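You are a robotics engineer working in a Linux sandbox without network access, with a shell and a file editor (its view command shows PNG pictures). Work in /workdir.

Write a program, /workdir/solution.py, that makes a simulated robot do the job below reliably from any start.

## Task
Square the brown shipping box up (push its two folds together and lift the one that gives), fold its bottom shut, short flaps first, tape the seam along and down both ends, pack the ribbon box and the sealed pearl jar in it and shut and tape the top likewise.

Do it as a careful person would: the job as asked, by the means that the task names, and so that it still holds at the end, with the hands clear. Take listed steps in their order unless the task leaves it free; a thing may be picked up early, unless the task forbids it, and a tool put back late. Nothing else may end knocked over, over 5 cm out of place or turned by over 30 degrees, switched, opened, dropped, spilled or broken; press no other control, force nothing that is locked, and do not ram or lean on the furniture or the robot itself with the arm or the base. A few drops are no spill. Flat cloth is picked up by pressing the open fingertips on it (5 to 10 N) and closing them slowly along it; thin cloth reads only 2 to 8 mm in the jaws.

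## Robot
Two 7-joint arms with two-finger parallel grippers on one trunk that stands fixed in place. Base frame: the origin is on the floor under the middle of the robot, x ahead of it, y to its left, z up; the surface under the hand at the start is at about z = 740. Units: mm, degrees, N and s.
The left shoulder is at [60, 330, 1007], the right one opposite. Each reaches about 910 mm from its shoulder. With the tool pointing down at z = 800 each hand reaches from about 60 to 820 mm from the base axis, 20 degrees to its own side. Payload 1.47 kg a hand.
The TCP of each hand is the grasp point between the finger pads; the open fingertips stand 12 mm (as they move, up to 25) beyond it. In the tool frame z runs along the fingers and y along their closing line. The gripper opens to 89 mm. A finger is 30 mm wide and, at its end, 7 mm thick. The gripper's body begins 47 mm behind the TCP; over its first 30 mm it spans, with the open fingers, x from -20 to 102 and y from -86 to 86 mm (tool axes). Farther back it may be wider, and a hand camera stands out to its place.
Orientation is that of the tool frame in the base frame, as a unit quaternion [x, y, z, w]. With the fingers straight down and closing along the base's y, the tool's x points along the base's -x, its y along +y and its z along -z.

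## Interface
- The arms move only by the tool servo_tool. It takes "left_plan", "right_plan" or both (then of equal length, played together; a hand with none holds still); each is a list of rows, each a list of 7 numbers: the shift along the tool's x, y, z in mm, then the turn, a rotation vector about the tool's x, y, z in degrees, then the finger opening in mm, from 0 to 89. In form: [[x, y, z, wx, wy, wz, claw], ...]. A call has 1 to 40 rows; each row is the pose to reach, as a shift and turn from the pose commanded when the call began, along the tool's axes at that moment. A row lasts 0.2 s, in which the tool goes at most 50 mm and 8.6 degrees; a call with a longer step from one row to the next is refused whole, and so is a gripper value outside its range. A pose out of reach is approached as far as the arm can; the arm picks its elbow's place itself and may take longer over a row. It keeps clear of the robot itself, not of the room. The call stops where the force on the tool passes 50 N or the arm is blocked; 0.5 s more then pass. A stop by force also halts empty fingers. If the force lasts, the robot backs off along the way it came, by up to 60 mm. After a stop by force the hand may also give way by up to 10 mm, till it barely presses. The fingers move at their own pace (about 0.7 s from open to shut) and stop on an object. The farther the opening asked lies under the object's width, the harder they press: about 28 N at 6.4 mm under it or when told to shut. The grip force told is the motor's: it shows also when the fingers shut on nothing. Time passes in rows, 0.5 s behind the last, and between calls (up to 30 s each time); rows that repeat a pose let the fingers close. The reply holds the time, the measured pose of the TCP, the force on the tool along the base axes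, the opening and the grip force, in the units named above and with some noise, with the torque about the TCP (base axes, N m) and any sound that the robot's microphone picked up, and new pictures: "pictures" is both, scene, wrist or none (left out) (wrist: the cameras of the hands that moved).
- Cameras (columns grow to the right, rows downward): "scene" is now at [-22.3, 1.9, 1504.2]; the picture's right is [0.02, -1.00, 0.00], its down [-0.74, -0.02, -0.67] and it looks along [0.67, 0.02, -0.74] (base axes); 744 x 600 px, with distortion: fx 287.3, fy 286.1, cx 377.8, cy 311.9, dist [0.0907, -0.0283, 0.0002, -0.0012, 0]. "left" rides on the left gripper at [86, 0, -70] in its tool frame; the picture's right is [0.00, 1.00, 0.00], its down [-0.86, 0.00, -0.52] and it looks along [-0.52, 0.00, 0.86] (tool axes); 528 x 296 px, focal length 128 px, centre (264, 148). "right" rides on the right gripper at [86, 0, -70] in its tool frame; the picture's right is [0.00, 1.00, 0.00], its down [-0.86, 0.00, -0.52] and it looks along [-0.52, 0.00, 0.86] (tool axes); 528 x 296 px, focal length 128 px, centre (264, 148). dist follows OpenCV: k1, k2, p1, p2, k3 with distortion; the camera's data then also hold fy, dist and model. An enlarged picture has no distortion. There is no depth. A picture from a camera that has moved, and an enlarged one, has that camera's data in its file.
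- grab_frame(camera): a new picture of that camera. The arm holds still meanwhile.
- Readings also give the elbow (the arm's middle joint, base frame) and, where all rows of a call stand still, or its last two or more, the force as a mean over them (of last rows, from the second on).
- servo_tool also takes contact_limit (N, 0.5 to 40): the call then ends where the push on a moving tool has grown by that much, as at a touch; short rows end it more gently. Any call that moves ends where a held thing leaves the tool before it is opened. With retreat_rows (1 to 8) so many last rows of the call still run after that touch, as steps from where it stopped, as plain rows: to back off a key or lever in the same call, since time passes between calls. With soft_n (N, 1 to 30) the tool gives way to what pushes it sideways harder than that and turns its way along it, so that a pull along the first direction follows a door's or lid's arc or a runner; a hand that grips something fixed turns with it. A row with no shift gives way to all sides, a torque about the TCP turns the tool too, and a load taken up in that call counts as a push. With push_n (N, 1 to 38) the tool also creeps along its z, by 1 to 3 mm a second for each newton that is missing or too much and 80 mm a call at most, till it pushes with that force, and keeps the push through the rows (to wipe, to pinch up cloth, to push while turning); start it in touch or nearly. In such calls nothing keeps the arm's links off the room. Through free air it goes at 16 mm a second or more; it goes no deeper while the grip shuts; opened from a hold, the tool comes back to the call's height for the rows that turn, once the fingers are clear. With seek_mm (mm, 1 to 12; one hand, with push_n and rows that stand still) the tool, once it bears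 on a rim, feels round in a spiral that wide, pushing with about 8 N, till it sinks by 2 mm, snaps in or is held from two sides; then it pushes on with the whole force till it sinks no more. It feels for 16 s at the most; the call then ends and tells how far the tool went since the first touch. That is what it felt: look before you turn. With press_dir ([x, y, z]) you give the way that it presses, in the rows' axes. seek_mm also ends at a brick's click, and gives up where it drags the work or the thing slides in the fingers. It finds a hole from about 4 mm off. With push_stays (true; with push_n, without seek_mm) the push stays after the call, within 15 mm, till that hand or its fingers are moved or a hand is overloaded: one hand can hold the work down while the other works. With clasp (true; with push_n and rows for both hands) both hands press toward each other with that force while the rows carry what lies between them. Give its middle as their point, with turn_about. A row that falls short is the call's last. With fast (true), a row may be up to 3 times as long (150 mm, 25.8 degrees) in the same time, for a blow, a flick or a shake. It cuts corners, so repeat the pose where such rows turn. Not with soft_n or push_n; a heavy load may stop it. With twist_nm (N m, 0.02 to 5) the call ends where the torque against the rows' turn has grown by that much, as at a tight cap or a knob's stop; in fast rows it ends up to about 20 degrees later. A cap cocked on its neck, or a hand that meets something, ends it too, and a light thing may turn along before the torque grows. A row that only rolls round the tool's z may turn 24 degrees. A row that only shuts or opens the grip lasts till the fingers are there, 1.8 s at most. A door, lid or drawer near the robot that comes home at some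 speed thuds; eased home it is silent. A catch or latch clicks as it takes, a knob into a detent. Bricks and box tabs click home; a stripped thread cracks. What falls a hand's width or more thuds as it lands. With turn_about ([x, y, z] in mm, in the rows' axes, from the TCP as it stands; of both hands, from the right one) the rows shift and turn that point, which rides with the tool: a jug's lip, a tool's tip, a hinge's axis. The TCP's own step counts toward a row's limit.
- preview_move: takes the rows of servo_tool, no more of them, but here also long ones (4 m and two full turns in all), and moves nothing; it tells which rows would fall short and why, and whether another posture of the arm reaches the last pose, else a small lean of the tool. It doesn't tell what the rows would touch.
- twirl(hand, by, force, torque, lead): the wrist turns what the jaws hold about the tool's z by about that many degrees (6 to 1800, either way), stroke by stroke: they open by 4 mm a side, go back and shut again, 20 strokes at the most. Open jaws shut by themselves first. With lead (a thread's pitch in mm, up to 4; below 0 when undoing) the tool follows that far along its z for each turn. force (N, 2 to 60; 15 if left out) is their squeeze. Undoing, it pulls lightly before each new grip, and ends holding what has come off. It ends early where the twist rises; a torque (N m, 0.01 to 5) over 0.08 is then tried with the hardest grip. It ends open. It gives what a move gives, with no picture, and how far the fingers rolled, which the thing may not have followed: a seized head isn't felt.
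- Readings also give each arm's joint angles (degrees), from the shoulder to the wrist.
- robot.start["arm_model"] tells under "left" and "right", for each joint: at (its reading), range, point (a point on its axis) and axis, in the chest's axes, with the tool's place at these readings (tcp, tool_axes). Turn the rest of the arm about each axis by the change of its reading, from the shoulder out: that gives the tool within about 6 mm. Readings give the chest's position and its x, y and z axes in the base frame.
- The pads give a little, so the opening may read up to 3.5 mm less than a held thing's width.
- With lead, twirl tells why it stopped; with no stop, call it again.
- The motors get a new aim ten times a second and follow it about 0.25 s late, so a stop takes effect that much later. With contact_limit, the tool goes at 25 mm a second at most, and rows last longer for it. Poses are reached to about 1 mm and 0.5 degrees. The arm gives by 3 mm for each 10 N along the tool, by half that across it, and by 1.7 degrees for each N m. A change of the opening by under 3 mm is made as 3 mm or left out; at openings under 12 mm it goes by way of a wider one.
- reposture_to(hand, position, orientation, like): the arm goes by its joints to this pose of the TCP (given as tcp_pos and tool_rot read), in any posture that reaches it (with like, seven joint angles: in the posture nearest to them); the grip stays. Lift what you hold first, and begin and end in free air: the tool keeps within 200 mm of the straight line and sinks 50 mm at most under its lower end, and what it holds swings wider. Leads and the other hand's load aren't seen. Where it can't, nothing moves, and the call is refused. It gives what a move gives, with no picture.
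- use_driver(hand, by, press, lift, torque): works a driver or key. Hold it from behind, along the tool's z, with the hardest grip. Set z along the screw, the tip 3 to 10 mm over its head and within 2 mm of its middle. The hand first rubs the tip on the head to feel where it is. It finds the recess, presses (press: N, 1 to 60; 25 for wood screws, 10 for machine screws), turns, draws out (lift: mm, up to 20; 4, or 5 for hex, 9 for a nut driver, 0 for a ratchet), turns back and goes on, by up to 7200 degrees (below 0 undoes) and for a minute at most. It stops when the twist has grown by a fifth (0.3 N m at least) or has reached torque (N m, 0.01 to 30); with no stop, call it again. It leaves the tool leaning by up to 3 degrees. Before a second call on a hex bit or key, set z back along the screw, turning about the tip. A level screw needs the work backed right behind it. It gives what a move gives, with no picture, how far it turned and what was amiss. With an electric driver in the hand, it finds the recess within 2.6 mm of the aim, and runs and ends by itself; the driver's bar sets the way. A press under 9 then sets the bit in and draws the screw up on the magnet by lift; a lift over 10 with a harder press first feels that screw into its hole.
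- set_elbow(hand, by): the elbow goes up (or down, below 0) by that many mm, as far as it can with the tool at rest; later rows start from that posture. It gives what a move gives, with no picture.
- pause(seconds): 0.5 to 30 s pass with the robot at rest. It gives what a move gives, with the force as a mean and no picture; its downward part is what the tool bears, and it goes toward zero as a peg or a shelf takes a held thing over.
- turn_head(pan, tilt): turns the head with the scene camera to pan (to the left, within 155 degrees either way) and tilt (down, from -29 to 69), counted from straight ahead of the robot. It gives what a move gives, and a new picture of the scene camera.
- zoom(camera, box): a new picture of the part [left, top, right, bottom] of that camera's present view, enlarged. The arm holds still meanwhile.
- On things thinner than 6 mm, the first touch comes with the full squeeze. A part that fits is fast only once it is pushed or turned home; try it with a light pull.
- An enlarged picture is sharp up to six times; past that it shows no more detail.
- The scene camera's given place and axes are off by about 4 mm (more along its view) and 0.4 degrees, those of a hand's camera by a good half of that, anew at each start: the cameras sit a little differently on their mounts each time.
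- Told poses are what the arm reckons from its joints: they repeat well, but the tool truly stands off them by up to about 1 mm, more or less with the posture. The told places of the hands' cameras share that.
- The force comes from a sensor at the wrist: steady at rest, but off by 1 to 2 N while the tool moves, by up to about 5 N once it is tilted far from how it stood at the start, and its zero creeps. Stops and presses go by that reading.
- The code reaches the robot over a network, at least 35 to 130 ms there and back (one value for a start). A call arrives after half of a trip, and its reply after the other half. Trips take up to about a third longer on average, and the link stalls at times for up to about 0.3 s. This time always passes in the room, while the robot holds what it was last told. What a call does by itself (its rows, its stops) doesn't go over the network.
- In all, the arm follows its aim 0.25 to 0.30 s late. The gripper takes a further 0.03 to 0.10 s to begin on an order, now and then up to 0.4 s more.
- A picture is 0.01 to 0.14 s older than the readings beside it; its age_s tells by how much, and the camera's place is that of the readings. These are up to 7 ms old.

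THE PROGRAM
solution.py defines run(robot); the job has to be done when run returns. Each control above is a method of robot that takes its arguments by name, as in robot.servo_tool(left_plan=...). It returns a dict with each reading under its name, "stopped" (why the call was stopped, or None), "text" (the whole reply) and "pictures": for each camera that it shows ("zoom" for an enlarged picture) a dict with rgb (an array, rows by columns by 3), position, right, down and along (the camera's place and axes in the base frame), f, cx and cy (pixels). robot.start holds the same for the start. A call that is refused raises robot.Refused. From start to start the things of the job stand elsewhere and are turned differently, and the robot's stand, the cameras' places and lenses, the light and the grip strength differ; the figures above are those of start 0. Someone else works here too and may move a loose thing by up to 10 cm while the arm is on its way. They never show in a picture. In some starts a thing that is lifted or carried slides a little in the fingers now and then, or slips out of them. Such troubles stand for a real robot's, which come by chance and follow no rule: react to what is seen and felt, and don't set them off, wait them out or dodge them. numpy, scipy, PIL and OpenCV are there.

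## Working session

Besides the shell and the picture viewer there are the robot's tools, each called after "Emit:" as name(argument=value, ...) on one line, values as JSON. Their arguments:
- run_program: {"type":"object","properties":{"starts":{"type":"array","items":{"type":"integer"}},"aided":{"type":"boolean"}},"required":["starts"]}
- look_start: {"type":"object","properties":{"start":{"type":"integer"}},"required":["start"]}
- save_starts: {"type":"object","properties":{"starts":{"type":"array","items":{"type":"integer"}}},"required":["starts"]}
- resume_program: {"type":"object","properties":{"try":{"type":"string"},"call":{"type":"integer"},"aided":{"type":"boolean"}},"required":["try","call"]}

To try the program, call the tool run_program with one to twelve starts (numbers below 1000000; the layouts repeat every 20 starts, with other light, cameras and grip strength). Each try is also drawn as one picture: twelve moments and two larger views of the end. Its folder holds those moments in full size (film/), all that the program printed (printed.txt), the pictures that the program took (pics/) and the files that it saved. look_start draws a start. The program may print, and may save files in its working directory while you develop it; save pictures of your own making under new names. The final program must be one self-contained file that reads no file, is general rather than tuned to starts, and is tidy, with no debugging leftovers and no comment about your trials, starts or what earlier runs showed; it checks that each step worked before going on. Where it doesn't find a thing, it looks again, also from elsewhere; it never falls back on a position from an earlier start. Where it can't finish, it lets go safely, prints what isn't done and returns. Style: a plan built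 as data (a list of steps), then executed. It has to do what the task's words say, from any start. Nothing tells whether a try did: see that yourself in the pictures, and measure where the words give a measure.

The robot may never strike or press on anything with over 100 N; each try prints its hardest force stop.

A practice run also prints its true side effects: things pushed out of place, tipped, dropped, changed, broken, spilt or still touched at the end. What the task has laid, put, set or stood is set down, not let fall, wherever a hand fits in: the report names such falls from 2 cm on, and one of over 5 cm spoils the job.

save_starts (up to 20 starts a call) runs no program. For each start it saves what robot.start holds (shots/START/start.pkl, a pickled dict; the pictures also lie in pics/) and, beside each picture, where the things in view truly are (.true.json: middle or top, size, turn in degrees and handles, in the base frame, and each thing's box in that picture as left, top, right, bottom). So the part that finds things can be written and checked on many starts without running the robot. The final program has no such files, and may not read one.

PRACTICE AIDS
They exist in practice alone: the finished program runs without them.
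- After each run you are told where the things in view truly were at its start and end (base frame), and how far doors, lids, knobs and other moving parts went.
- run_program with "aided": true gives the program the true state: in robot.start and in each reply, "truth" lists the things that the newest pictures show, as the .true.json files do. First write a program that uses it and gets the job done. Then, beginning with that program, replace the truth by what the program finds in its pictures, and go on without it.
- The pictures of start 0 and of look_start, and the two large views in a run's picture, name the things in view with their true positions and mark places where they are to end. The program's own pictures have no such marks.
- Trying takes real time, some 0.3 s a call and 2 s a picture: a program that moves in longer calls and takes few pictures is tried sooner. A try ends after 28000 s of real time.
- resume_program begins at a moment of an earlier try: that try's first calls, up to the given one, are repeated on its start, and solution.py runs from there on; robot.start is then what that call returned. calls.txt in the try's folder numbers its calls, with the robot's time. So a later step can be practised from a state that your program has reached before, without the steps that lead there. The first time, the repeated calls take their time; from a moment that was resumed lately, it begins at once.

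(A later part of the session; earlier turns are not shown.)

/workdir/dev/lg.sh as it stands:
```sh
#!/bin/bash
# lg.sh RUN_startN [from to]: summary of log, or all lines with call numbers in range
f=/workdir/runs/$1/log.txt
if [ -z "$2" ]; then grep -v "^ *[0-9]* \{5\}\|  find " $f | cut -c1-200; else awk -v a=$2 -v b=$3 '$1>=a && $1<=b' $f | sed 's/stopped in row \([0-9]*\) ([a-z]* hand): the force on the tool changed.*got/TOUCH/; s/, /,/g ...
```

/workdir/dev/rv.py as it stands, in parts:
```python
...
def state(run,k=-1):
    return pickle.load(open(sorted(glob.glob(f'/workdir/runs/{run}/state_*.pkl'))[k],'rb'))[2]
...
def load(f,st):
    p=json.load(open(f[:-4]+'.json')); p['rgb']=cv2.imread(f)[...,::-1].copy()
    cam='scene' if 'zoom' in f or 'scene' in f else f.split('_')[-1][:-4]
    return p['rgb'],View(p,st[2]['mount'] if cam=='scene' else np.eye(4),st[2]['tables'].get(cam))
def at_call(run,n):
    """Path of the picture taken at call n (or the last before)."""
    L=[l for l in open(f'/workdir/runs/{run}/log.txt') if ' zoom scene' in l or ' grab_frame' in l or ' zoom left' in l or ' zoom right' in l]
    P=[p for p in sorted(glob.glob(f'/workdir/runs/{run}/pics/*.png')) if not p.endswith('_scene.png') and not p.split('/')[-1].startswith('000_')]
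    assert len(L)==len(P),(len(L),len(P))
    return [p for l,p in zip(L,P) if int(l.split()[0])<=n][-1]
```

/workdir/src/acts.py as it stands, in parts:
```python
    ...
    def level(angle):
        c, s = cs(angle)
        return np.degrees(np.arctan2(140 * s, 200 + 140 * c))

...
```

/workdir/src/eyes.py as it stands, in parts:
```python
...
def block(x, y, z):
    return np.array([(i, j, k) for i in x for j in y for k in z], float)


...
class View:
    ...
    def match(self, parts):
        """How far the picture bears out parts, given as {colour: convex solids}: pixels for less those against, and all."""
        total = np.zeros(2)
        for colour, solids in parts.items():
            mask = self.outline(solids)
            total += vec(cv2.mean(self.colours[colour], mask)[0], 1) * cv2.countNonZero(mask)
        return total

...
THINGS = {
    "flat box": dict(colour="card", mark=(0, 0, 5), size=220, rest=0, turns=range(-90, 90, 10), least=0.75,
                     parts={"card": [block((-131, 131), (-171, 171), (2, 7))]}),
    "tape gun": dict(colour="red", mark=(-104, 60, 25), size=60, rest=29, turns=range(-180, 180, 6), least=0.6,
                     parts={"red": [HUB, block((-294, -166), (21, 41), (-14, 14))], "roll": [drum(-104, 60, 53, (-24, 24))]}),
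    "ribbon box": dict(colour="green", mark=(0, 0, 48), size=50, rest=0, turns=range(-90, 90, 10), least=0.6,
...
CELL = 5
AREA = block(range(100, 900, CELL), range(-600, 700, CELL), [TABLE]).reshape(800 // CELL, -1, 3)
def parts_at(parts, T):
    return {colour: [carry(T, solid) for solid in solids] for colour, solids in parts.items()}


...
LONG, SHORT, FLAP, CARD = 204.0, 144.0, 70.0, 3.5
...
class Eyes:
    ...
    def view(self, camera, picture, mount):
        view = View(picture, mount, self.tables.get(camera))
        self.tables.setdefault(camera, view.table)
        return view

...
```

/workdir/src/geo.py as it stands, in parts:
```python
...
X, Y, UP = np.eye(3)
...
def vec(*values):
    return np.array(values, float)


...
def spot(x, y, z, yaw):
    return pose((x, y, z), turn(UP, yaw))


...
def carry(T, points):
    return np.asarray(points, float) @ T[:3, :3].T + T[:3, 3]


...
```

```bash
cd /workdir && cat dev/rv.py; ls runs/048_start15/ runs/048_start15/pics | head -120
```

```text
"""Load a run's pictures as Views."""
import sys, glob, json, pickle, cv2, numpy as np
sys.path.insert(0,'/workdir/dev')
from obs import src, save, draw, crop
ns=src('geo.py','rig.py','eyes.py','acts.py','bench.py','job.py'); globals().update({k:v for k,v in ns.items() if not k.startswith('__')})
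def state(run,k=-1):
    return pickle.load(open(sorted(glob.glob(f'/workdir/runs/{run}/state_*.pkl'))[k],'rb'))[2]
def pics(run,cam='zoom'): return sorted(glob.glob(f'/workdir/runs/{run}/pics/*_{cam}.png'))
def load(f,st):
    p=json.load(open(f[:-4]+'.json')); p['rgb']=cv2.imread(f)[...,::-1].copy()
    cam='scene' if 'zoom' in f or 'scene' in f else f.split('_')[-1][:-4]
    return p['rgb'],View(p,st[2]['mount'] if cam=='scene' else np.eye(4),st[2]['tables'].get(cam))
def at_call(run,n):
    """Path of the picture taken at call n (or the last before)."""
    L=[l for l in open(f'/workdir/runs/{run}/log.txt') if ' zoom scene' in l or ' grab_frame' in l or ' zoom left' in l or ' zoom right' in l]
    P=[p for p in sorted(glob.glob(f'/workdir/runs/{run}/pics/*.png')) if not p.endswith('_scene.png') and not p.split('/')[-1].startswith('000_')]
    assert len(L)==len(P),(len(L),len(P))
    return [p for l,p in zip(L,P) if int(l.split()[0])<=n][-1]
runs/048_start15/:
calls.txt
film
film.png
log.txt
pics
printed.txt
solution.py
state_00_000.pkl
state_01_011.pkl
state_02_048.pkl
state_03_074.pkl
state_04_082.pkl
state_05_092.pkl
state_05_189.pkl
state_05_195.pkl

runs/048_start15/pics:
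000_left.json
000_left.png
000_right.json
000_right.png
000_scene.json
000_scene.png
005_scene.json
005_scene.png
006_zoom.json
006_zoom.png
008_zoom.json
008_zoom.png
011_zoom.json
011_zoom.png
014_zoom.json
014_zoom.png
017_zoom.json
017_zoom.png
028_zoom.json
028_zoom.png
030_zoom.json
030_zoom.png
043_zoom.json
043_zoom.png
044_zoom.json
044_zoom.png
046_zoom.json
046_zoom.png
064_zoom.json
064_zoom.png
065_zoom.json
065_zoom.png
068_zoom.json
068_zoom.png
081_zoom.json
081_zoom.png
083_zoom.json
083_zoom.png
097_zoom.json
097_zoom.png
098_zoom.json
098_zoom.png
101_zoom.json
101_zoom.png
110_zoom.json
110_zoom.png
113_zoom.json
113_zoom.png
122_zoom.json
122_zoom.png
123_zoom.json
123_zoom.png
125_left.json
125_left.png
130_left.json
130_left.png
132_left.json
132_left.png
137_left.json
137_left.png
138_zoom.json
138_zoom.png
140_left.json
140_left.png
180_left.json
180_left.png
214_left.json
214_left.png
216_left.json
216_left.png
225_zoom.json
225_zoom.png
226_zoom.json
226_zoom.png
227_zoom.json
227_zoom.png
228_zoom.json
228_zoom.png
230_left.json
230_left.png
234_zoom.json
234_zoom.png
235_zoom.json
235_zoom.png
237_left.json
237_left.png
241_left.json
241_left.png
243_left.json
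243_left.png
248_left.json
248_left.png
249_zoom.json
249_zoom.png
251_left.json
251_left.png
283_left.json
283_left.png
315_left.json
315_left.png
317_left.json
317_left.png
```

```bash
cd /workdir && cat > dev/tc2.py <<'E'
from rv import *
ims=[]
for run,n in (('048_start15',189),('048_start15',284),('048_start10',365),('048_start9',398),('048_start6',361),('048_start10',174)):
    f=at_call(run,n); im=cv2.imread(f); print(f,im.shape)
    ims.append(cv2.resize(im,(600,484)))
cv2.imwrite('pics/tc2.png',np.vstack([np.hstack(ims[:3]),np.hstack(ims[3:])]))
E
dev/py dev/tc2.py
```

```text
/workdir/runs/048_start15/pics/226_zoom.png (603, 744, 3)
/workdir/runs/048_start15/pics/328_zoom.png (603, 744, 3)
/workdir/runs/048_start10/pics/413_zoom.png (603, 744, 3)
/workdir/runs/048_start9/pics/449_zoom.png (603, 744, 3)
/workdir/runs/048_start6/pics/409_zoom.png (603, 744, 3)
/workdir/runs/048_start10/pics/209_zoom.png (603, 744, 3)
```

View /workdir/pics/tc2.png

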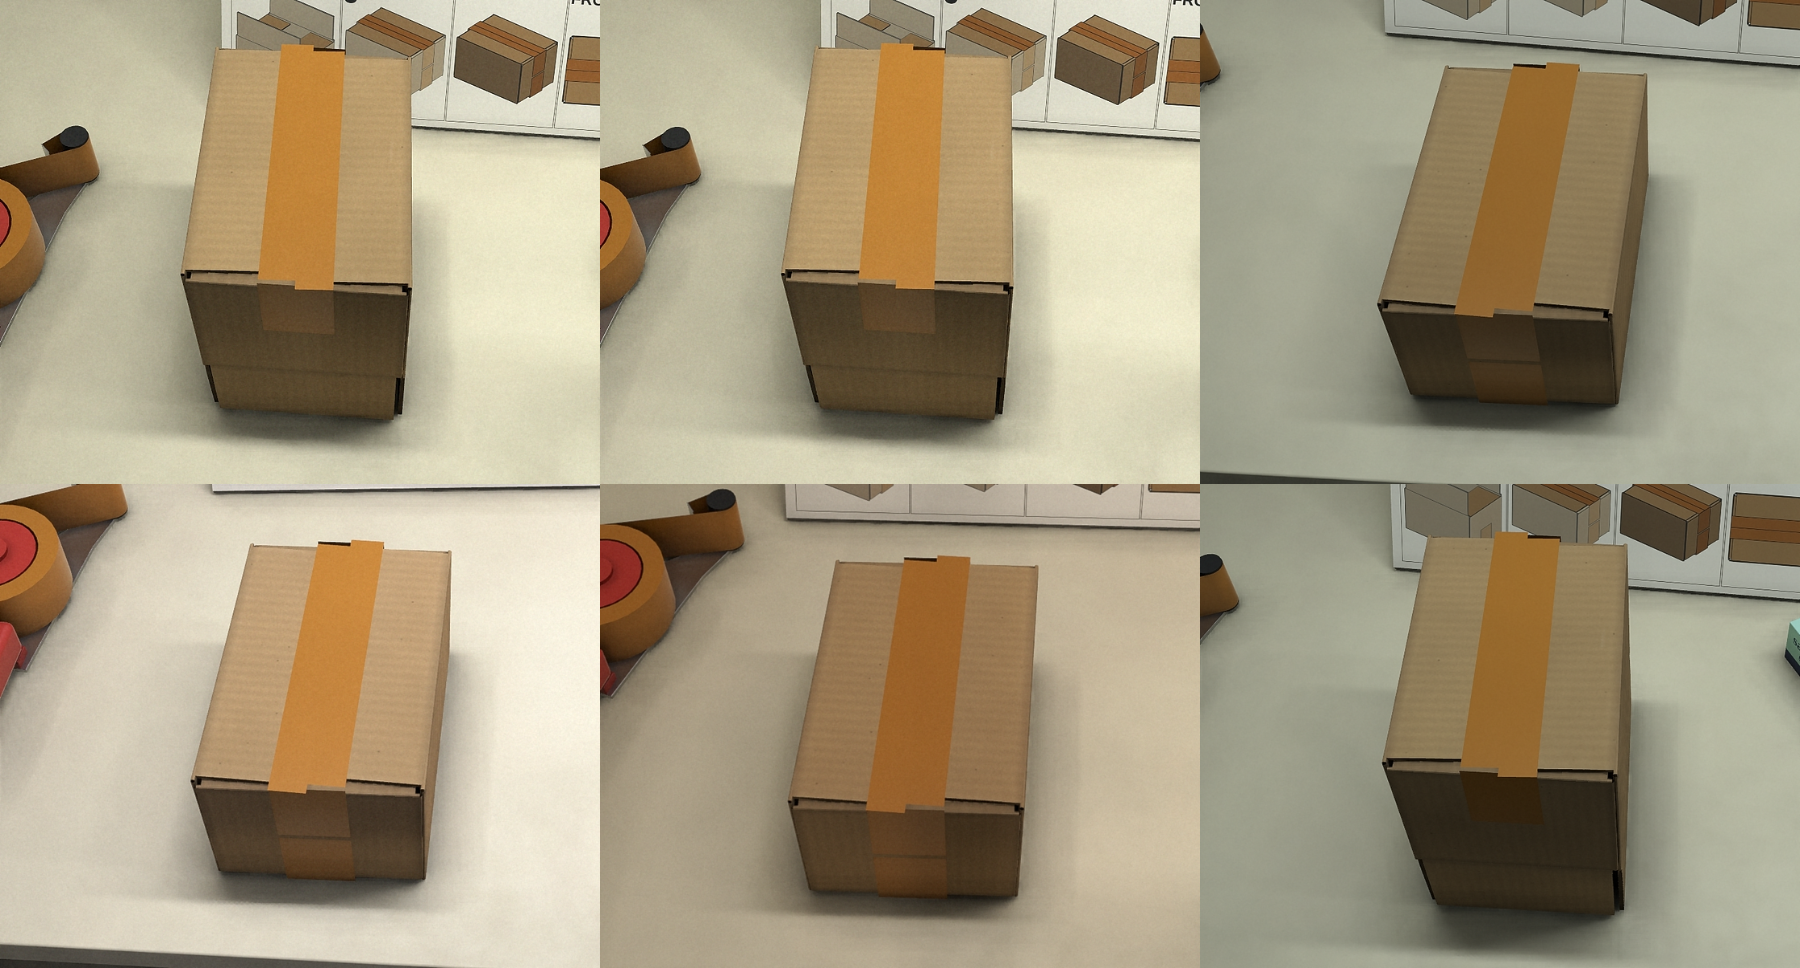

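```bash
cd /workdir && cat > dev/tc3.py <<'E'
from rv import *
import re
def tint(rgb):
    logs=np.log(cv2.GaussianBlur(rgb.astype(np.float32),(0,0),0.8)+4)
    return np.dstack([logs[...,0]-logs[...,1],logs[...,2]-logs[...,1],logs.mean(2)])
def meas(view,img,B,top):
    path=block([-LONG/2-2],[0],top-np.arange(16,41,6))
    def across(ys): return view.level(img,carry(B,path[:,None]+np.outer(ys,Y)))
    out=[]
    for ys,yo in (((-12,-8,-4,4,8,12),(-42,-38,-34,34,38,42)),):
        d=across(ys).mean(1)-across(yo).mean(1)
        out.append(d)
    return out[0]
for d in sorted(glob.glob('/workdir/runs/04[78]_start*')):
    run=d.split('/')[-1]; st=state(run)
    L=open(d+'/log.txt').read().splitlines()
    last=None; first=False
    for l in L:
        if '== ' in l and 'tape the' in l: first=True
        m=re.match(r' *(\d+)   box ([\d.]+) \(\d+, \[([-\d.]+), ([-\d.]+)\], \(([-\d.]+)\)',l)
        if m:
            last=(int(m[1]),float(m[2]),spot(float(m[3]),float(m[4]),740,float(m[5])))
        if (m and first) or 'tape contrast' in l:
            n=int(l.split()[0]); rgb,v=load(at_call(run,n),st); t=tint(rgb)
            r=[meas(v,t[...,k],last[2],last[1]+64) for k in range(3)]
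            print(run,n,'TAPED ' if 'contrast' in l else 'before',int(last[1]),*[f'{x.min():.2f}..{x.max():.2f}' for x in r], 'norm %.2f'%np.linalg.norm(r,axis=0).min())
            first=False
E
dev/py dev/tc3.py
```

```text
047_start1 84 before 131 -0.00..0.00 -0.01..-0.00 -0.02..0.00 norm 0.00
047_start1 177 TAPED  131 0.13..0.16 -0.27..-0.18 -0.12..-0.02 norm 0.22
047_start11 84 before 131 -0.01..0.01 -0.01..0.01 -0.01..0.03 norm 0.01
047_start11 173 TAPED  131 0.11..0.15 -0.20..-0.13 -0.04..0.02 norm 0.18
047_start11 174 before 131 0.12..0.14 -0.23..-0.14 -0.06..0.01 norm 0.19
047_start11 264 TAPED  131 0.10..0.14 -0.21..-0.16 -0.05..0.02 norm 0.19
047_start11 265 before 131 0.11..0.15 -0.23..-0.14 -0.08..0.01 norm 0.17
047_start11 359 TAPED  131 0.10..0.13 -0.23..-0.13 -0.05..0.04 norm 0.17
047_start12 97 before 131 -0.00..0.00 -0.01..0.00 -0.02..0.01 norm 0.00
047_start12 197 before 131 0.13..0.17 -0.33..-0.20 -0.16..-0.03 norm 0.24
047_start12 315 TAPED  131 0.10..0.14 -0.21..-0.13 -0.07..0.02 norm 0.16
047_start12 316 before 131 0.10..0.13 -0.19..-0.13 -0.06..0.02 norm 0.17
047_start2 95 before 131 -0.01..-0.00 0.01..0.02 0.09..0.10 norm 0.09
047_start2 188 TAPED  131 0.21..0.23 -0.66..-0.58 -0.27..-0.21 norm 0.65
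047_start3 84 before 131 -0.01..0.00 -0.01..0.00 0.03..0.05 norm 0.03
047_start3 180 TAPED  131 0.22..0.24 -0.62..-0.60 -0.32..-0.29 norm 0.71
047_start5 72 before 131 -0.00..0.00 -0.00..0.00 -0.01..0.01 norm 0.00
047_start5 164 TAPED  131 0.19..0.21 -0.49..-0.40 -0.27..-0.20 norm 0.49
047_start6 72 before 131 -0.01..0.01 -0.02..0.02 -0.02..-0.00 norm 0.01
047_start6 141 before 131 0.12..0.14 -0.17..-0.15 -0.10..-0.05 norm 0.20
047_start6 221 before 131 0.12..0.14 -0.16..-0.14 -0.16..-0.08 norm 0.21
047_start8 72 before 131 -0.00..0.01 -0.01..0.01 -0.01..0.01 norm 0.00
047_start8 141 before 131 0.14..0.15 -0.23..-0.20 -0.10..-0.06 norm 0.25
047_start8 248 TAPED  131 0.22..0.23 -0.62..-0.56 -0.34..-0.31 norm 0.68
048_start1 84 before 131 -0.01..0.00 -0.01..0.00 -0.01..0.02 norm 0.00
048_start1 173 TAPED  131 0.15..0.18 -0.34..-0.22 -0.18..-0.07 norm 0.28
048_start1 297 before 64 -0.00..0.00 -0.01..0.01 -0.02..0.00 norm 0.01
048_start1 387 TAPED  64 0.08..0.11 -0.14..-0.10 0.08..0.13 norm 0.18
048_start10 85 before 131 -0.00..0.01 -0.01..0.01 -0.01..0.01 norm 0.01
048_start10 174 TAPED  131 0.19..0.21 -0.52..-0.42 -0.26..-0.19 norm 0.49
048_start10 278 before 64 -0.01..0.01 -0.00..0.01 -0.05..-0.01 norm 0.01
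048_start10 365 TAPED  64 0.05..0.09 -0.08..-0.02 0.13..0.24 norm 0.18
048_start10 366 before 64 0.06..0.08 -0.07..-0.02 0.13..0.23 norm 0.17
048_start10 455 TAPED  64 0.06..0.09 -0.06..-0.01 0.15..0.23 norm 0.18
048_start10 456 before 64 0.05..0.08 -0.07..-0.02 0.15..0.23 norm 0.18
048_start10 549 TAPED  64 0.05..0.08 -0.07..-0.02 0.15..0.22 norm 0.18
048_start12 97 before 131 -0.01..0.01 -0.01..0.00 -0.02..-0.01 norm 0.01
048_start12 193 TAPED  131 0.11..0.13 -0.22..-0.13 -0.07..0.02 norm 0.17
048_start12 301 before 64 -0.00..0.00 0.00..0.01 0.02..0.04 norm 0.02
048_start12 397 TAPED  64 0.09..0.10 -0.10..-0.09 0.12..0.13 norm 0.18
048_start13 107 before 131 -0.00..0.00 -0.01..0.01 -0.01..0.03 norm 0.00
048_start13 194 TAPED  131 0.19..0.22 -0.53..-0.47 -0.27..-0.25 norm 0.57
048_start13 299 before 64 -0.00..0.00 -0.01..0.00 -0.00..0.01 norm 0.00
048_start13 391 TAPED  64 0.12..0.15 -0.23..-0.14 -0.04..0.05 norm 0.19
048_start14 75 before 131 -0.01..0.00 0.00..0.02 0.05..0.08 norm 0.05
048_start14 168 TAPED  131 0.12..0.13 -0.16..-0.14 0.03..0.08 norm 0.20
048_start14 285 before 64 -0.00..0.00 -0.00..0.01 0.03..0.04 norm 0.03
048_start14 379 TAPED  64 0.10..0.12 -0.14..-0.08 0.09..0.14 norm 0.18
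048_start15 95 before 131 -0.02..0.00 -0.00..0.02 0.04..0.06 norm 0.04
048_start15 189 TAPED  131 0.05..0.07 -0.05..-0.01 0.15..0.20 norm 0.18
048_start15 190 before 131 0.05..0.07 -0.04..-0.02 0.18..0.19 norm 0.19
048_start15 196 before 131 0.05..0.07 -0.05..-0.00 0.15..0.21 norm 0.17
048_start15 284 TAPED  131 0.06..0.07 -0.04..-0.01 0.16..0.19 norm 0.18
048_start6 72 before 131 -0.01..0.01 -0.01..0.01 -0.03..-0.00 norm 0.01
048_start6 164 TAPED  131 0.08..0.12 -0.19..-0.10 -0.06..0.03 norm 0.13
048_start6 269 before 64 -0.02..0.01 -0.01..0.01 -0.02..0.01 norm 0.01
048_start6 361 TAPED  64 0.08..0.09 -0.07..-0.06 0.11..0.14 norm 0.15
048_start7 93 before 131 -0.01..-0.00 -0.01..0.01 -0.00..0.01 norm 0.00
048_start7 191 TAPED  131 0.11..0.13 -0.22..-0.14 -0.03..0.05 norm 0.18
048_start7 294 before 64 -0.00..0.00 -0.01..0.00 -0.03..-0.01 norm 0.01
048_start7 394 TAPED  64 0.08..0.09 -0.09..-0.06 0.12..0.14 norm 0.17
048_start8 72 before 131 -0.00..0.00 -0.01..0.01 -0.00..0.01 norm 0.00
048_start8 162 TAPED  131 0.23..0.24 -0.67..-0.63 -0.37..-0.35 norm 0.76
048_start8 267 before 64 -0.01..-0.00 -0.01..0.00 0.01..0.02 norm 0.01
048_start8 360 TAPED  64 0.22..0.23 -0.57..-0.55 -0.27..-0.26 norm 0.64
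048_start9 107 before 131 -0.01..0.01 -0.01..-0.00 -0.02..0.01 norm 0.01
048_start9 203 TAPED  131 0.20..0.21 -0.49..-0.39 -0.27..-0.20 norm 0.48
048_start9 306 before 64 -0.01..0.00 -0.02..0.01 -0.01..0.00 norm 0.01
048_start9 398 TAPED  64 0.06..0.09 -0.13..-0.03 0.09..0.18 norm 0.18
```

```bash
cd /workdir && dev/lg.sh 048_start15 189 201; echo; dev/lg.sh 048_start1 222 245; echo; dev/lg.sh 048_start13 44 75
```

```text
 189 zoom scene ['box_view:1025','zoom:456'] 
 189 tape contrast 0.04
 189 !! FAILED the tape does not cover the seam [('tape',1224)]
 189 == 5 tape the bottom t=392
 190 zoom scene ['box_view:1025','zoom:456'] 
 190 box 131.0 (67743,[419.6,60.6],(1.2),(3.4),[90.0,97.0,88.0,90.0]) true [420.0,60.5,899.5] -178.0 bbf=90 fbf=90 lbf=92 rbf=90
 191 zoom scene ['wide:460','zoom:456'] 
 191 find tape gun ([539.3,276.4],-5) ('err',[0.3,0.1],(-0.4))
 192 tape:1204 l[358,325,900] F[-0.1,0.4,0.3] w53.7 
 193 grab_frame left ['close_look:1020','wrist:463'] 
 193 find tape gun None 
 193 !! FAILED the tape gun is not under the hand [('tape',1205),('close_look',1021)]
 194 park:186 l[358,325,1050] F[0.3,0.4,0.4] w53.7 r[380,-330,1130] F[-0.1,0.1,0.0] w79.6 
 195 park:188 l[380,401,1130] F[0.4,-0.4,0.2] w53.7 r[380,-329,1130] F[-0.1,-0.1,0.2] w79.6 
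 195 == 5 tape the bottom t=400
 196 zoom scene ['box_view:1025','zoom:456'] 
 196 box 131.0 (68370,[419.6,60.8],(1.3),(3.3),[91.0,90.0,88.0,90.0]) true [420.0,60.5,899.5] -178.0 bbf=90 fbf=90 lbf=92 rbf=90
 197 zoom scene ['wide:460','zoom:456'] 
 197 find tape gun ([539.7,276.5],-5) ('err',[0.7,0.2],(-0.3))
 198 tape:1204 l[358,324,900] F[0.4,0.4,0.2] w53.7 
 199 grab_frame left ['close_look:1020','wrist:463'] 
 199 find tape gun ([540.0,278.3],-5) ('err',[0.9,2.0],(0.3))
 200 tape:1208 l[359,324,881] F[0.3,0.2,0.0] w53.7 
 201 __init__:679 l[359,324,771] F[0.2,0.2,0.2] w53.7 

 222 park:186 l[384,204,1050] F[-0.3,-0.6,0.4] w0.0 r[346,0,1050] F[0.3,0.3,0.3] w0.0 
 223 park:188 l[380,399,1131] F[-0.1,-0.2,-0.5] w0.0 r[379,-331,1130] F[0.3,0.5,0.0] w0.0 
 224 zoom scene ['box_view:1025','zoom:456'] 
 224 box 64.0 (86641,[363.7,94.2],(-11.0),(-1.4),[5.0,3.0,-56.0,-60.0]) true [365.0,94.5,859.0] -11.0 btf=-60 ftf=-56
 224 == 9 pack the ribbon box t=461
 225 zoom scene ['box_view:1025','zoom:456'] 
 225 box 64.0 (86193,[363.9,94.2],(-10.9),(-1.3),[-0.0,3.0,-56.0,-60.0]) true [365.0,94.5,859.0] -11.0 btf=-60 ftf=-56
 226 zoom scene ['wide:460','zoom:456'] 
 226 find ribbon box ([605.8,-174.8],-45) ('err',[1.8,0.2],(1.4))
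 227 pick_up:1168 r[616,-184,963] F[0.3,0.2,0.3] w69.9 
 228 grab_frame right ['close_look:1020','wrist:463'] 
 228 find ribbon box ([605.8,-172.3],-46) ('err',[1.8,2.7],(-0.4))
 229 pick_up:1170 r[615,-181,796] F[-0.7,-0.2,4.2] w72.5 
 230 grip:178 r[615,-181,796] F[-0.7,-0.3,4.3] w46.4 
 230 !! FAILED the ribbon box is not between the fingers [('pack',1192),('pick_up',1173)]
 231 park:186 l[380,399,1130] F[0.0,-0.2,-0.6] w0.0 r[615,-182,1049] F[-0.1,0.2,-0.1] w43.2 
 232 park:188 l[380,400,1130] F[0.1,-0.4,-0.3] w0.0 r[380,-330,1130] F[0.0,0.4,0.3] w43.2 
 232 == 9 pack the ribbon box t=480
 233 zoom scene ['box_view:1025','zoom:456'] 
 233 box 64.0 (86801,[363.7,94.1],(-10.9),(-1.2),[0.0,3.0,-56.0,-59.0]) true [365.0,94.5,859.0] -11.0 btf=-60 ftf=-56
 234 zoom scene ['wide:460','zoom:456'] 
 234 find ribbon box ([626.2,-214.0],-53) ('err',[2.2,-0.0],(2.2))
 235 pick_up:1168 r[618,-202,964] F[-0.3,0.4,0.7] w70.5 
 236 grab_frame right ['close_look:1020','wrist:463'] 
 236 find ribbon box ([625.0,-214.8],-55) ('err',[1.0,-0.8],(0.0))
 237 pick_up:1170 r[618,-205,794] F[0.2,0.3,0.3] w70.5 
 238 grip:178 r[618,-204,794] F[-0.1,0.4,0.2] w47.3 
 239 pack:1193 r[387,74,1016] F[0.1,0.1,-0.5] w47.3 
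 240 zoom scene ['box_view:1025','zoom:456'] 
 241 set_down:657 r[387,71,862] F[0.0,0.4,-0.2] w47.3 
 242 set_down:658 r[388,72,828] F[0.0,0.2,-0.3] w47.3 
 243 set_down:658 r[387,72,802] F[0.0,0.4,0.0] w47.3 TOUCH 
 244 grip:178 r[387,72,802] F[-0.1,0.3,0.2] w54.8 
 245 set_down:663 r[386,72,1002] F[-0.4,0.4,0.1] w54.8 

 44 square:537 l[364,148,1006] F[-0.2,0.1,-0.7] w0.0 r[369,-118,917] F[0.4,0.2,-0.8] w0.0 
 45 park:186 l[364,149,1050] F[-0.3,0.2,-0.5] w0.0 r[369,-117,1050] F[0.2,0.7,-0.3] w0.0 
 46 park:188 l[380,400,1130] F[-0.2,-0.1,-0.2] w0.0 r[381,-330,1130] F[0.3,0.4,0.0] w0.0 
 47 zoom scene ['box_view:1025','zoom:456'] 
 47 box 104.0 (107761,[378.6,40.1],(-0.2),(10.9),[-0.0,0.0,-0.0,-0.0]) true [357.0,42.0,841.5] -91.0 lw=78
 47 == 2 stand it bottom up t=111
 48 zoom scene ['box_view:1025','zoom:456'] 
 48 box 104.0 (102798,[378.4,39.7],(-0.3),(10.9),[1.0,0.0,0.0,1.0]) true [357.0,42.0,841.5] -91.0 lw=78
 49 approach:170 l[359,199,1003] F[-0.1,0.6,-0.4] w0.0 r[358,-119,1004] F[0.4,0.1,-0.2] w0.0 
 50 zoom scene ['box_view:1025','zoom:456'] 
 51 roll:558 l[359,179,864] F[0.2,0.1,-0.5] w0.0 r[358,-99,864] F[0.3,0.2,-0.3] w0.0 
 52 roll:560 l[359,144,864] F[0.3,0.4,-0.4] w0.0 r[358,-65,864] F[0.4,0.0,-0.3] w0.0 
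 53 roll:562 l[359,139,864] F[0.1,1.0,-0.8] w0.0 r[358,-60,864] F[0.5,0.2,-0.3] w0.0 
 54 roll:562 l[360,138,864] F[0.9,5.1,0.0] w0.0 r[358,-59,864] F[-0.4,-4.8,0.4] w0.0 
 55 roll:567 l[465,197,900] F[-0.4,1.1,-1.1] w0.0 r[465,4,900] F[0.0,0.0,0.2] w0.0 
 56 roll:568 l[465,196,898] F[-0.4,0.3,-0.5] w0.0 r[466,3,898] F[0.3,-0.1,-0.6] w0.0 TOUCH 
 57 roll:570 l[465,226,898] F[-0.2,-0.2,-0.5] w0.0 r[465,-26,898] F[0.4,0.5,-0.4] w0.0 
 58 roll:571 l[380,400,1130] F[0.6,0.1,-0.3] w0.0 r[378,-329,1130] F[0.2,0.3,-0.2] w0.0 
 59 reposture_to ['park:191','reposture:195'] 
 60 reposture_to ['park:191','reposture:195'] 
 61 zoom scene ['box_view:1025','zoom:456'] 
 61 box 104.0 (142555,[357.2,99.7],(-16.6),(17.5),[-39.0,0.0,-32.0,-38.0]) true None -108.0 lw=67
 61 box 131.0 None true None -108.0 lw=67
 61 !! FAILED the box has not turned [('turn_box',1125),('move_box',1116)]
 61 == 2 stand it bottom up t=145
 62 zoom scene ['box_view:1025','zoom:456'] 
 62 box 104.0 (90072,[352.2,101.0],(-17.0),(17.1),[-0.0,-0.0,-54.0,-75.0]) true None -108.0 lw=67
 63 approach:170 l[399,253,1006] F[0.1,-0.1,-1.2] w0.0 r[306,-51,1006] F[0.7,-0.1,-0.5] w0.0 
 64 zoom scene ['box_view:1025','zoom:456'] 
 65 roll:558 l[392,234,865] F[0.0,0.3,-0.5] w0.0 r[311,-32,866] F[0.5,0.1,-0.5] w0.0 
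 66 roll:560 l[383,201,866] F[-0.1,0.2,-0.9] w0.0 r[322,2,866] F[0.5,-0.1,-0.5] w0.0 
 67 roll:562 l[381,196,866] F[0.2,0.2,-0.5] w0.0 r[323,6,866] F[0.6,0.1,-0.3] w0.0 
 68 roll:562 l[382,195,866] F[1.5,4.1,-1.5] w0.0 r[324,7,866] F[-1.6,-3.8,1.7] w0.0 
 69 roll:567 l[446,198,875] F[0.0,3.4,-1.2] w0.0 r[446,4,877] F[-0.2,-2.4,1.8] w0.0 
 70 roll:568 l[446,197,873] F[-0.1,2.9,-1.0] w0.0 r[446,3,875] F[0.1,-2.1,-0.4] w0.0 TOUCH 
 71 roll:570 l[446,226,873] F[0.2,-0.1,-0.6] w0.0 r[445,-25,875] F[0.3,0.5,-0.6] w0.0 
 72 roll:571 l[379,400,1130] F[-0.2,0.4,-0.2] w0.0 r[380,-329,1130] F[0.3,0.1,-0.1] w0.0 
 73 zoom scene ['box_view:1025','zoom:456'] 
 73 box 104.0 (104300,[458.3,91.2],(0.3),(13.1),[2.0,0.0,7.0,17.0]) true None -90.0 lw=75
 74 approach:170 l[437,249,1002] F[-0.3,0.2,-0.6] w0.0 r[439,-68,1004] F[0.8,0.0,-0.2] w0.0 
 75 zoom scene ['box_view:1025','zoom:456'] 
```

```bash
cd /workdir && cat > dev/t.py <<'E'
from rv import *
a=cv2.imread(at_call('048_start15',193)); b=cv2.imread(at_call('048_start15',199))
c=cv2.imread(at_call('048_start1',228)); d=cv2.imread(at_call('048_start1',236))
e=cv2.resize(cv2.imread(at_call('048_start13',50)),(528,428)); f=cv2.resize(cv2.imread(at_call('048_start13',61)),(528,428))
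cv2.imwrite('pics/t.png',np.vstack([np.hstack([a,b]),np.hstack([c,d]),np.hstack([e,f])]))
st=state('048_start15'); rgb,v=load(at_call('048_start15',193),st)
thing=THINGS['tape gun']; mark,cells_=vec(*thing['mark']),thing['size']//CELL|1
patch=cv2.blur(v.level(v.colours['red'],AREA+(29+25)*UP),(cells_,cells_))
print(AREA[np.unravel_index(np.argmax(patch),patch.shape)],patch.max())
print(v.match(parts_at(thing['parts'],spot(540,278,769,-5))))
E
dev/py dev/t.py; cat runs/048_start13/calls.txt | sed -n 50,70p | cut -c1-200
```

```text
[440. 350. 740.] 0.46139672
[5081.41849041 8528.        ]
50 115.4 s zoom
51 117.3 s servo_tool
52 119.5 s servo_tool
53 121.1 s servo_tool
54 122.5 s servo_tool
55 128.7 s servo_tool
56 130.0 s servo_tool
57 132.2 s servo_tool
58 135.8 s servo_tool
59 140.4 s reposture_to
60 144.8 s reposture_to
61 144.9 s zoom
62 146.0 s zoom
63 149.4 s servo_tool
64 149.5 s zoom
65 151.4 s servo_tool
66 153.6 s servo_tool
67 155.2 s servo_tool
68 156.6 s servo_tool
69 160.4 s servo_tool
70 161.8 s servo_tool
```

View /workdir/pics/t.png

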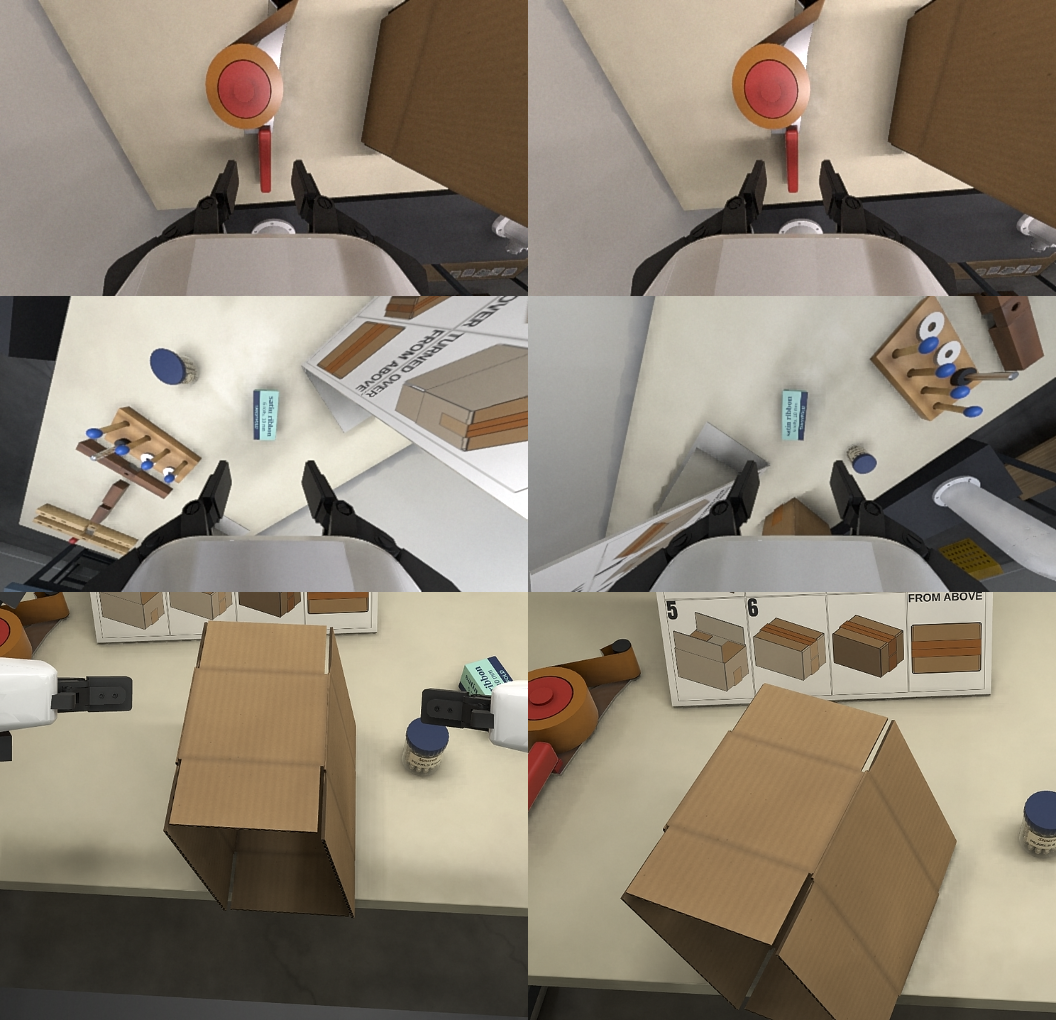

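```bash
cd /workdir && for s in 1 6 8 12 7 9 10 13 14 15; do echo "== $s"; python3 - <<E
import re
L=[l for l in open('runs/048_start$s/log.txt')]
for i,l in enumerate(L):
    if 'roll:567' in l:
        f=lambda l:[m for m in re.findall(r'F\[([-\d., ]+)\]',l)]
        y=lambda l:re.findall(r'[lr]\[([-\d., ]+)\]',l)
        print(l.split()[0],y(L[i-1])[0],'|',*f(L[i-1]),'-> ',*f(l),sep=' | ')
E
done 2>&1 | sed 's/, /,/g'
```

```text
== 1
46 | 366,123,866 | | | -0.9,7.4,2.4 | -1.0,-7.9,0.9 | ->  | -1.3,6.7,2.5 | 0.2,-7.0,-0.9
57 | 386,195,865 | | | -1.2,5.8,3.4 | -0.4,-6.0,0.3 | ->  | -0.8,2.6,2.1 | -0.2,-2.9,-0.5
182 | 411,197,900 | | | -1.4,5.1,2.8 | -0.3,-5.3,0.3 | ->  | -1.8,5.9,2.3 | 0.0,-4.8,-0.2
196 | 449,193,883 | | | -1.5,4.9,3.3 | -0.4,-5.8,0.8 | ->  | -2.1,6.5,1.9 | 0.5,-5.8,0.3
211 | 405,194,836 | | | -0.6,5.3,2.1 | -0.9,-5.5,1.4 | ->  | -0.4,5.5,2.3 | -0.8,-5.8,-0.4
== 6
45 | 416,24,864 | | | 0.9,5.2,0.9 | -0.9,-4.8,1.2 | ->  | 1.0,2.7,-0.3 | 0.4,-3.7,0.7
173 | 458,157,902 | | | 0.4,5.5,0.7 | 0.4,-6.5,1.3 | ->  | 0.3,6.2,0.2 | 0.0,-5.6,1.0
188 | 488,154,884 | | | -0.2,6.8,1.2 | 1.0,-7.6,1.6 | ->  | 0.0,7.6,-0.2 | 0.6,-6.9,1.0
== 8
45 | 415,140,864 | | | 1.9,4.8,0.1 | -0.8,-2.6,-0.7 | ->  | 0.5,4.5,1.1 | -2.0,-1.4,-0.2
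171 | 457,177,901 | | | 0.7,6.9,-1.8 | -0.9,-4.1,-0.9 | ->  | 1.0,6.7,-0.6 | -0.5,-5.7,-1.5
186 | 489,174,884 | | | 0.1,6.6,-0.1 | -1.1,-3.0,-0.9 | ->  | 0.1,6.7,-1.2 | 0.7,-5.5,-1.3
== 12
71 | 464,-13,864 | | | -0.8,6.6,1.0 | 1.8,-5.8,-0.5 | ->  | 0.1,5.3,-1.2 | 0.6,-4.5,-0.9
202 | 460,159,902 | | | -0.4,5.2,0.2 | 1.5,-4.0,-0.4 | ->  | -0.4,5.2,-0.4 | 0.9,-3.8,-0.3
216 | 490,154,884 | | | -1.0,5.3,0.0 | 1.9,-3.9,-1.4 | ->  | -0.9,6.8,-1.7 | 1.5,-5.0,0.6
== 7
66 | 427,152,865 | | | -0.4,4.0,1.0 | -0.1,-5.2,0.9 | ->  | 0.2,2.1,-0.9 | -0.2,-4.3,1.5
200 | 449,219,901 | | | -0.8,4.8,0.3 | 0.8,-6.1,2.4 | ->  | -0.2,5.0,-0.4 | -0.4,-5.2,0.2
214 | 490,214,884 | | | -0.5,5.3,0.1 | 0.5,-6.6,1.8 | ->  | -0.7,5.8,-0.8 | 0.2,-6.0,0.5
== 9
68 | 410,111,866 | | | -1.8,5.9,0.5 | 2.2,-7.6,0.0 | ->  | -0.6,5.8,-0.2 | 1.0,-8.0,-0.2
80 | 424,193,864 | | | 1.3,6.7,-0.1 | -0.4,-10.5,4.4 | ->  | -0.1,5.4,-0.7 | -0.2,-6.6,0.5
212 | 451,196,901 | | | -1.1,4.9,0.6 | 0.5,-5.4,0.8 | ->  | -0.9,4.7,0.1 | 0.9,-7.3,1.3
226 | 485,196,884 | | | -2.1,5.4,1.0 | 1.1,-6.1,0.5 | ->  | -1.6,6.5,-0.3 | 1.8,-9.1,1.6
== 10
46 | 390,133,866 | | | -2.9,8.4,0.4 | -1.0,-7.1,0.6 | ->  | -3.9,6.9,0.8 | -0.1,-5.8,-0.8
58 | 435,213,864 | | | -5.1,8.7,1.8 | -1.5,-7.7,3.0 | ->  | -3.4,6.6,0.5 | -0.4,-5.8,-0.3
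183 | 456,216,901 | | | -4.2,6.3,1.2 | -0.2,-4.8,0.6 | ->  | -5.5,6.7,0.5 | -0.1,-5.2,-0.2
197 | 493,216,884 | | | -4.4,6.6,1.5 | 0.3,-5.6,0.4 | ->  | -6.4,7.2,0.0 | 0.8,-6.4,-0.1
== 13
55 | 360,138,864 | | | 0.9,5.1,0.0 | -0.4,-4.8,0.4 | ->  | -0.4,1.1,-1.1 | 0.0,0.0,0.2
69 | 382,195,866 | | | 1.5,4.1,-1.5 | -1.6,-3.8,1.7 | ->  | 0.0,3.4,-1.2 | -0.2,-2.4,1.8
80 | 438,189,865 | | | 0.8,6.6,-0.6 | -0.2,-6.1,1.2 | ->  | -0.2,2.8,-1.8 | 0.7,-2.5,-0.8
203 | 459,199,901 | | | 0.3,5.5,-0.5 | 0.4,-5.1,0.4 | ->  | 0.6,6.9,-0.9 | 0.7,-7.1,-0.9
218 | 493,194,885 | | | -0.6,5.3,-0.4 | 1.0,-5.1,0.3 | ->  | -0.1,6.7,-1.5 | 1.3,-6.3,-0.5
== 14
36 | 376,89,866 | | | -1.7,7.8,1.3 | 1.9,-7.3,-0.7 | ->  | 0.0,6.5,-0.2 | 0.4,-5.8,-0.7
48 | 423,156,865 | | | 1.0,5.1,0.5 | -0.1,-4.4,1.1 | ->  | 0.3,3.7,-0.9 | 0.1,-3.3,-0.3
177 | 453,156,901 | | | -0.4,6.4,-0.1 | 0.5,-6.3,0.2 | ->  | 0.0,6.6,-0.6 | 0.6,-6.4,-0.5
192 | 491,155,884 | | | -1.0,7.3,0.5 | 0.7,-7.4,1.2 | ->  | -1.1,7.2,-1.1 | 1.0,-6.9,0.5
207 | 447,155,836 | | | -0.1,7.7,-0.7 | -0.4,-7.7,1.5 | ->  | -0.4,7.6,-0.6 | 0.8,-7.5,0.0
== 15
57 | 350,20,866 | | | -0.3,9.3,1.3 | -2.6,-6.6,0.5 | ->  | -1.5,6.9,0.2 | -1.2,-4.5,-0.6
68 | 400,155,864 | | | -0.5,6.8,1.2 | -2.2,-2.6,1.5 | ->  | 0.4,2.5,0.0 | -0.9,-2.1,-0.4
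```

```bash
cd /workdir && for s in 1 6 8 12 7 9 10 13 14 15; do echo -n "$s: "; dev/lg.sh 048_start$s | grep "slip" | python3 -c "
import sys,re
print(' '.join('%s/%s'%tuple(round(float(x)) for x in re.search(r'slip \[([-\d.]+), [-\d.]+, ([-\d.]+)',l).groups()) for l in sys.stdin))"; done; grep -h "grip" runs/048_start*/log.txt | grep -o "grip [0-9.]*" | cut -d. -f1 | sort | uniq -c | tr '\n' ' '
```

```text
1: -1/2 0/1 0/2 0/2 1/1 0/2 0/2 0/2 0/2 0/2 1/1 0/2
6: -2/1 -1/1 0/1 -1/2 -1/0 -1/1 -2/0 -1/0 -1/0 -1/-1 0/-2 -2/0
8: -1/1 -1/0 -1/-1 -1/0 -1/-1 -1/-1 1/3 1/3 1/3 0/2 0/3 0/3
12: -1/-1 -1/-1 -2/0 -1/0 0/0 0/0 -1/1 -1/1 -1/1 -1/2 1/1 0/3
7: 0/3 1/3 1/3 2/4 2/2 2/4 0/3 1/3 0/3 1/4 2/3 2/5
9: -2/0 -1/0 -2/0 -2/1 -2/1 -2/0 -2/0 -2/0 -2/0 -2/1 -1/1 0/1
10: -2/1 -2/1 -2/0 -2/1 -2/0 -2/-1 -2/0 -2/0 -2/0 -2/1 -2/0 -1/1 -1/0 -2/0 -2/0 -2/1 -1/0 -1/1 -2/1 -2/1 -2/0 -2/0 -1/0 -1/0
13: -2/0 -2/0 -3/0 -2/0 -2/1 -2/1 -2/0 -1/0 -2/0 -2/0 -1/1 -1/1
14: -1/3 0/3 -1/3 -1/3 0/1 -1/2 -2/1 -1/0 -1/0 -1/1 -1/0 -1/1
15: -2/-1 -2/-1 -2/0 -2/0 -1/-1 -2/-2 -2/0 -2/0 -2/0 0/1 0/0 1/-1
     13 grip 19      11 grip 20       8 grip 25       4 grip 26      60 grip 27      36 grip 28 # NOTES (dev only)
```

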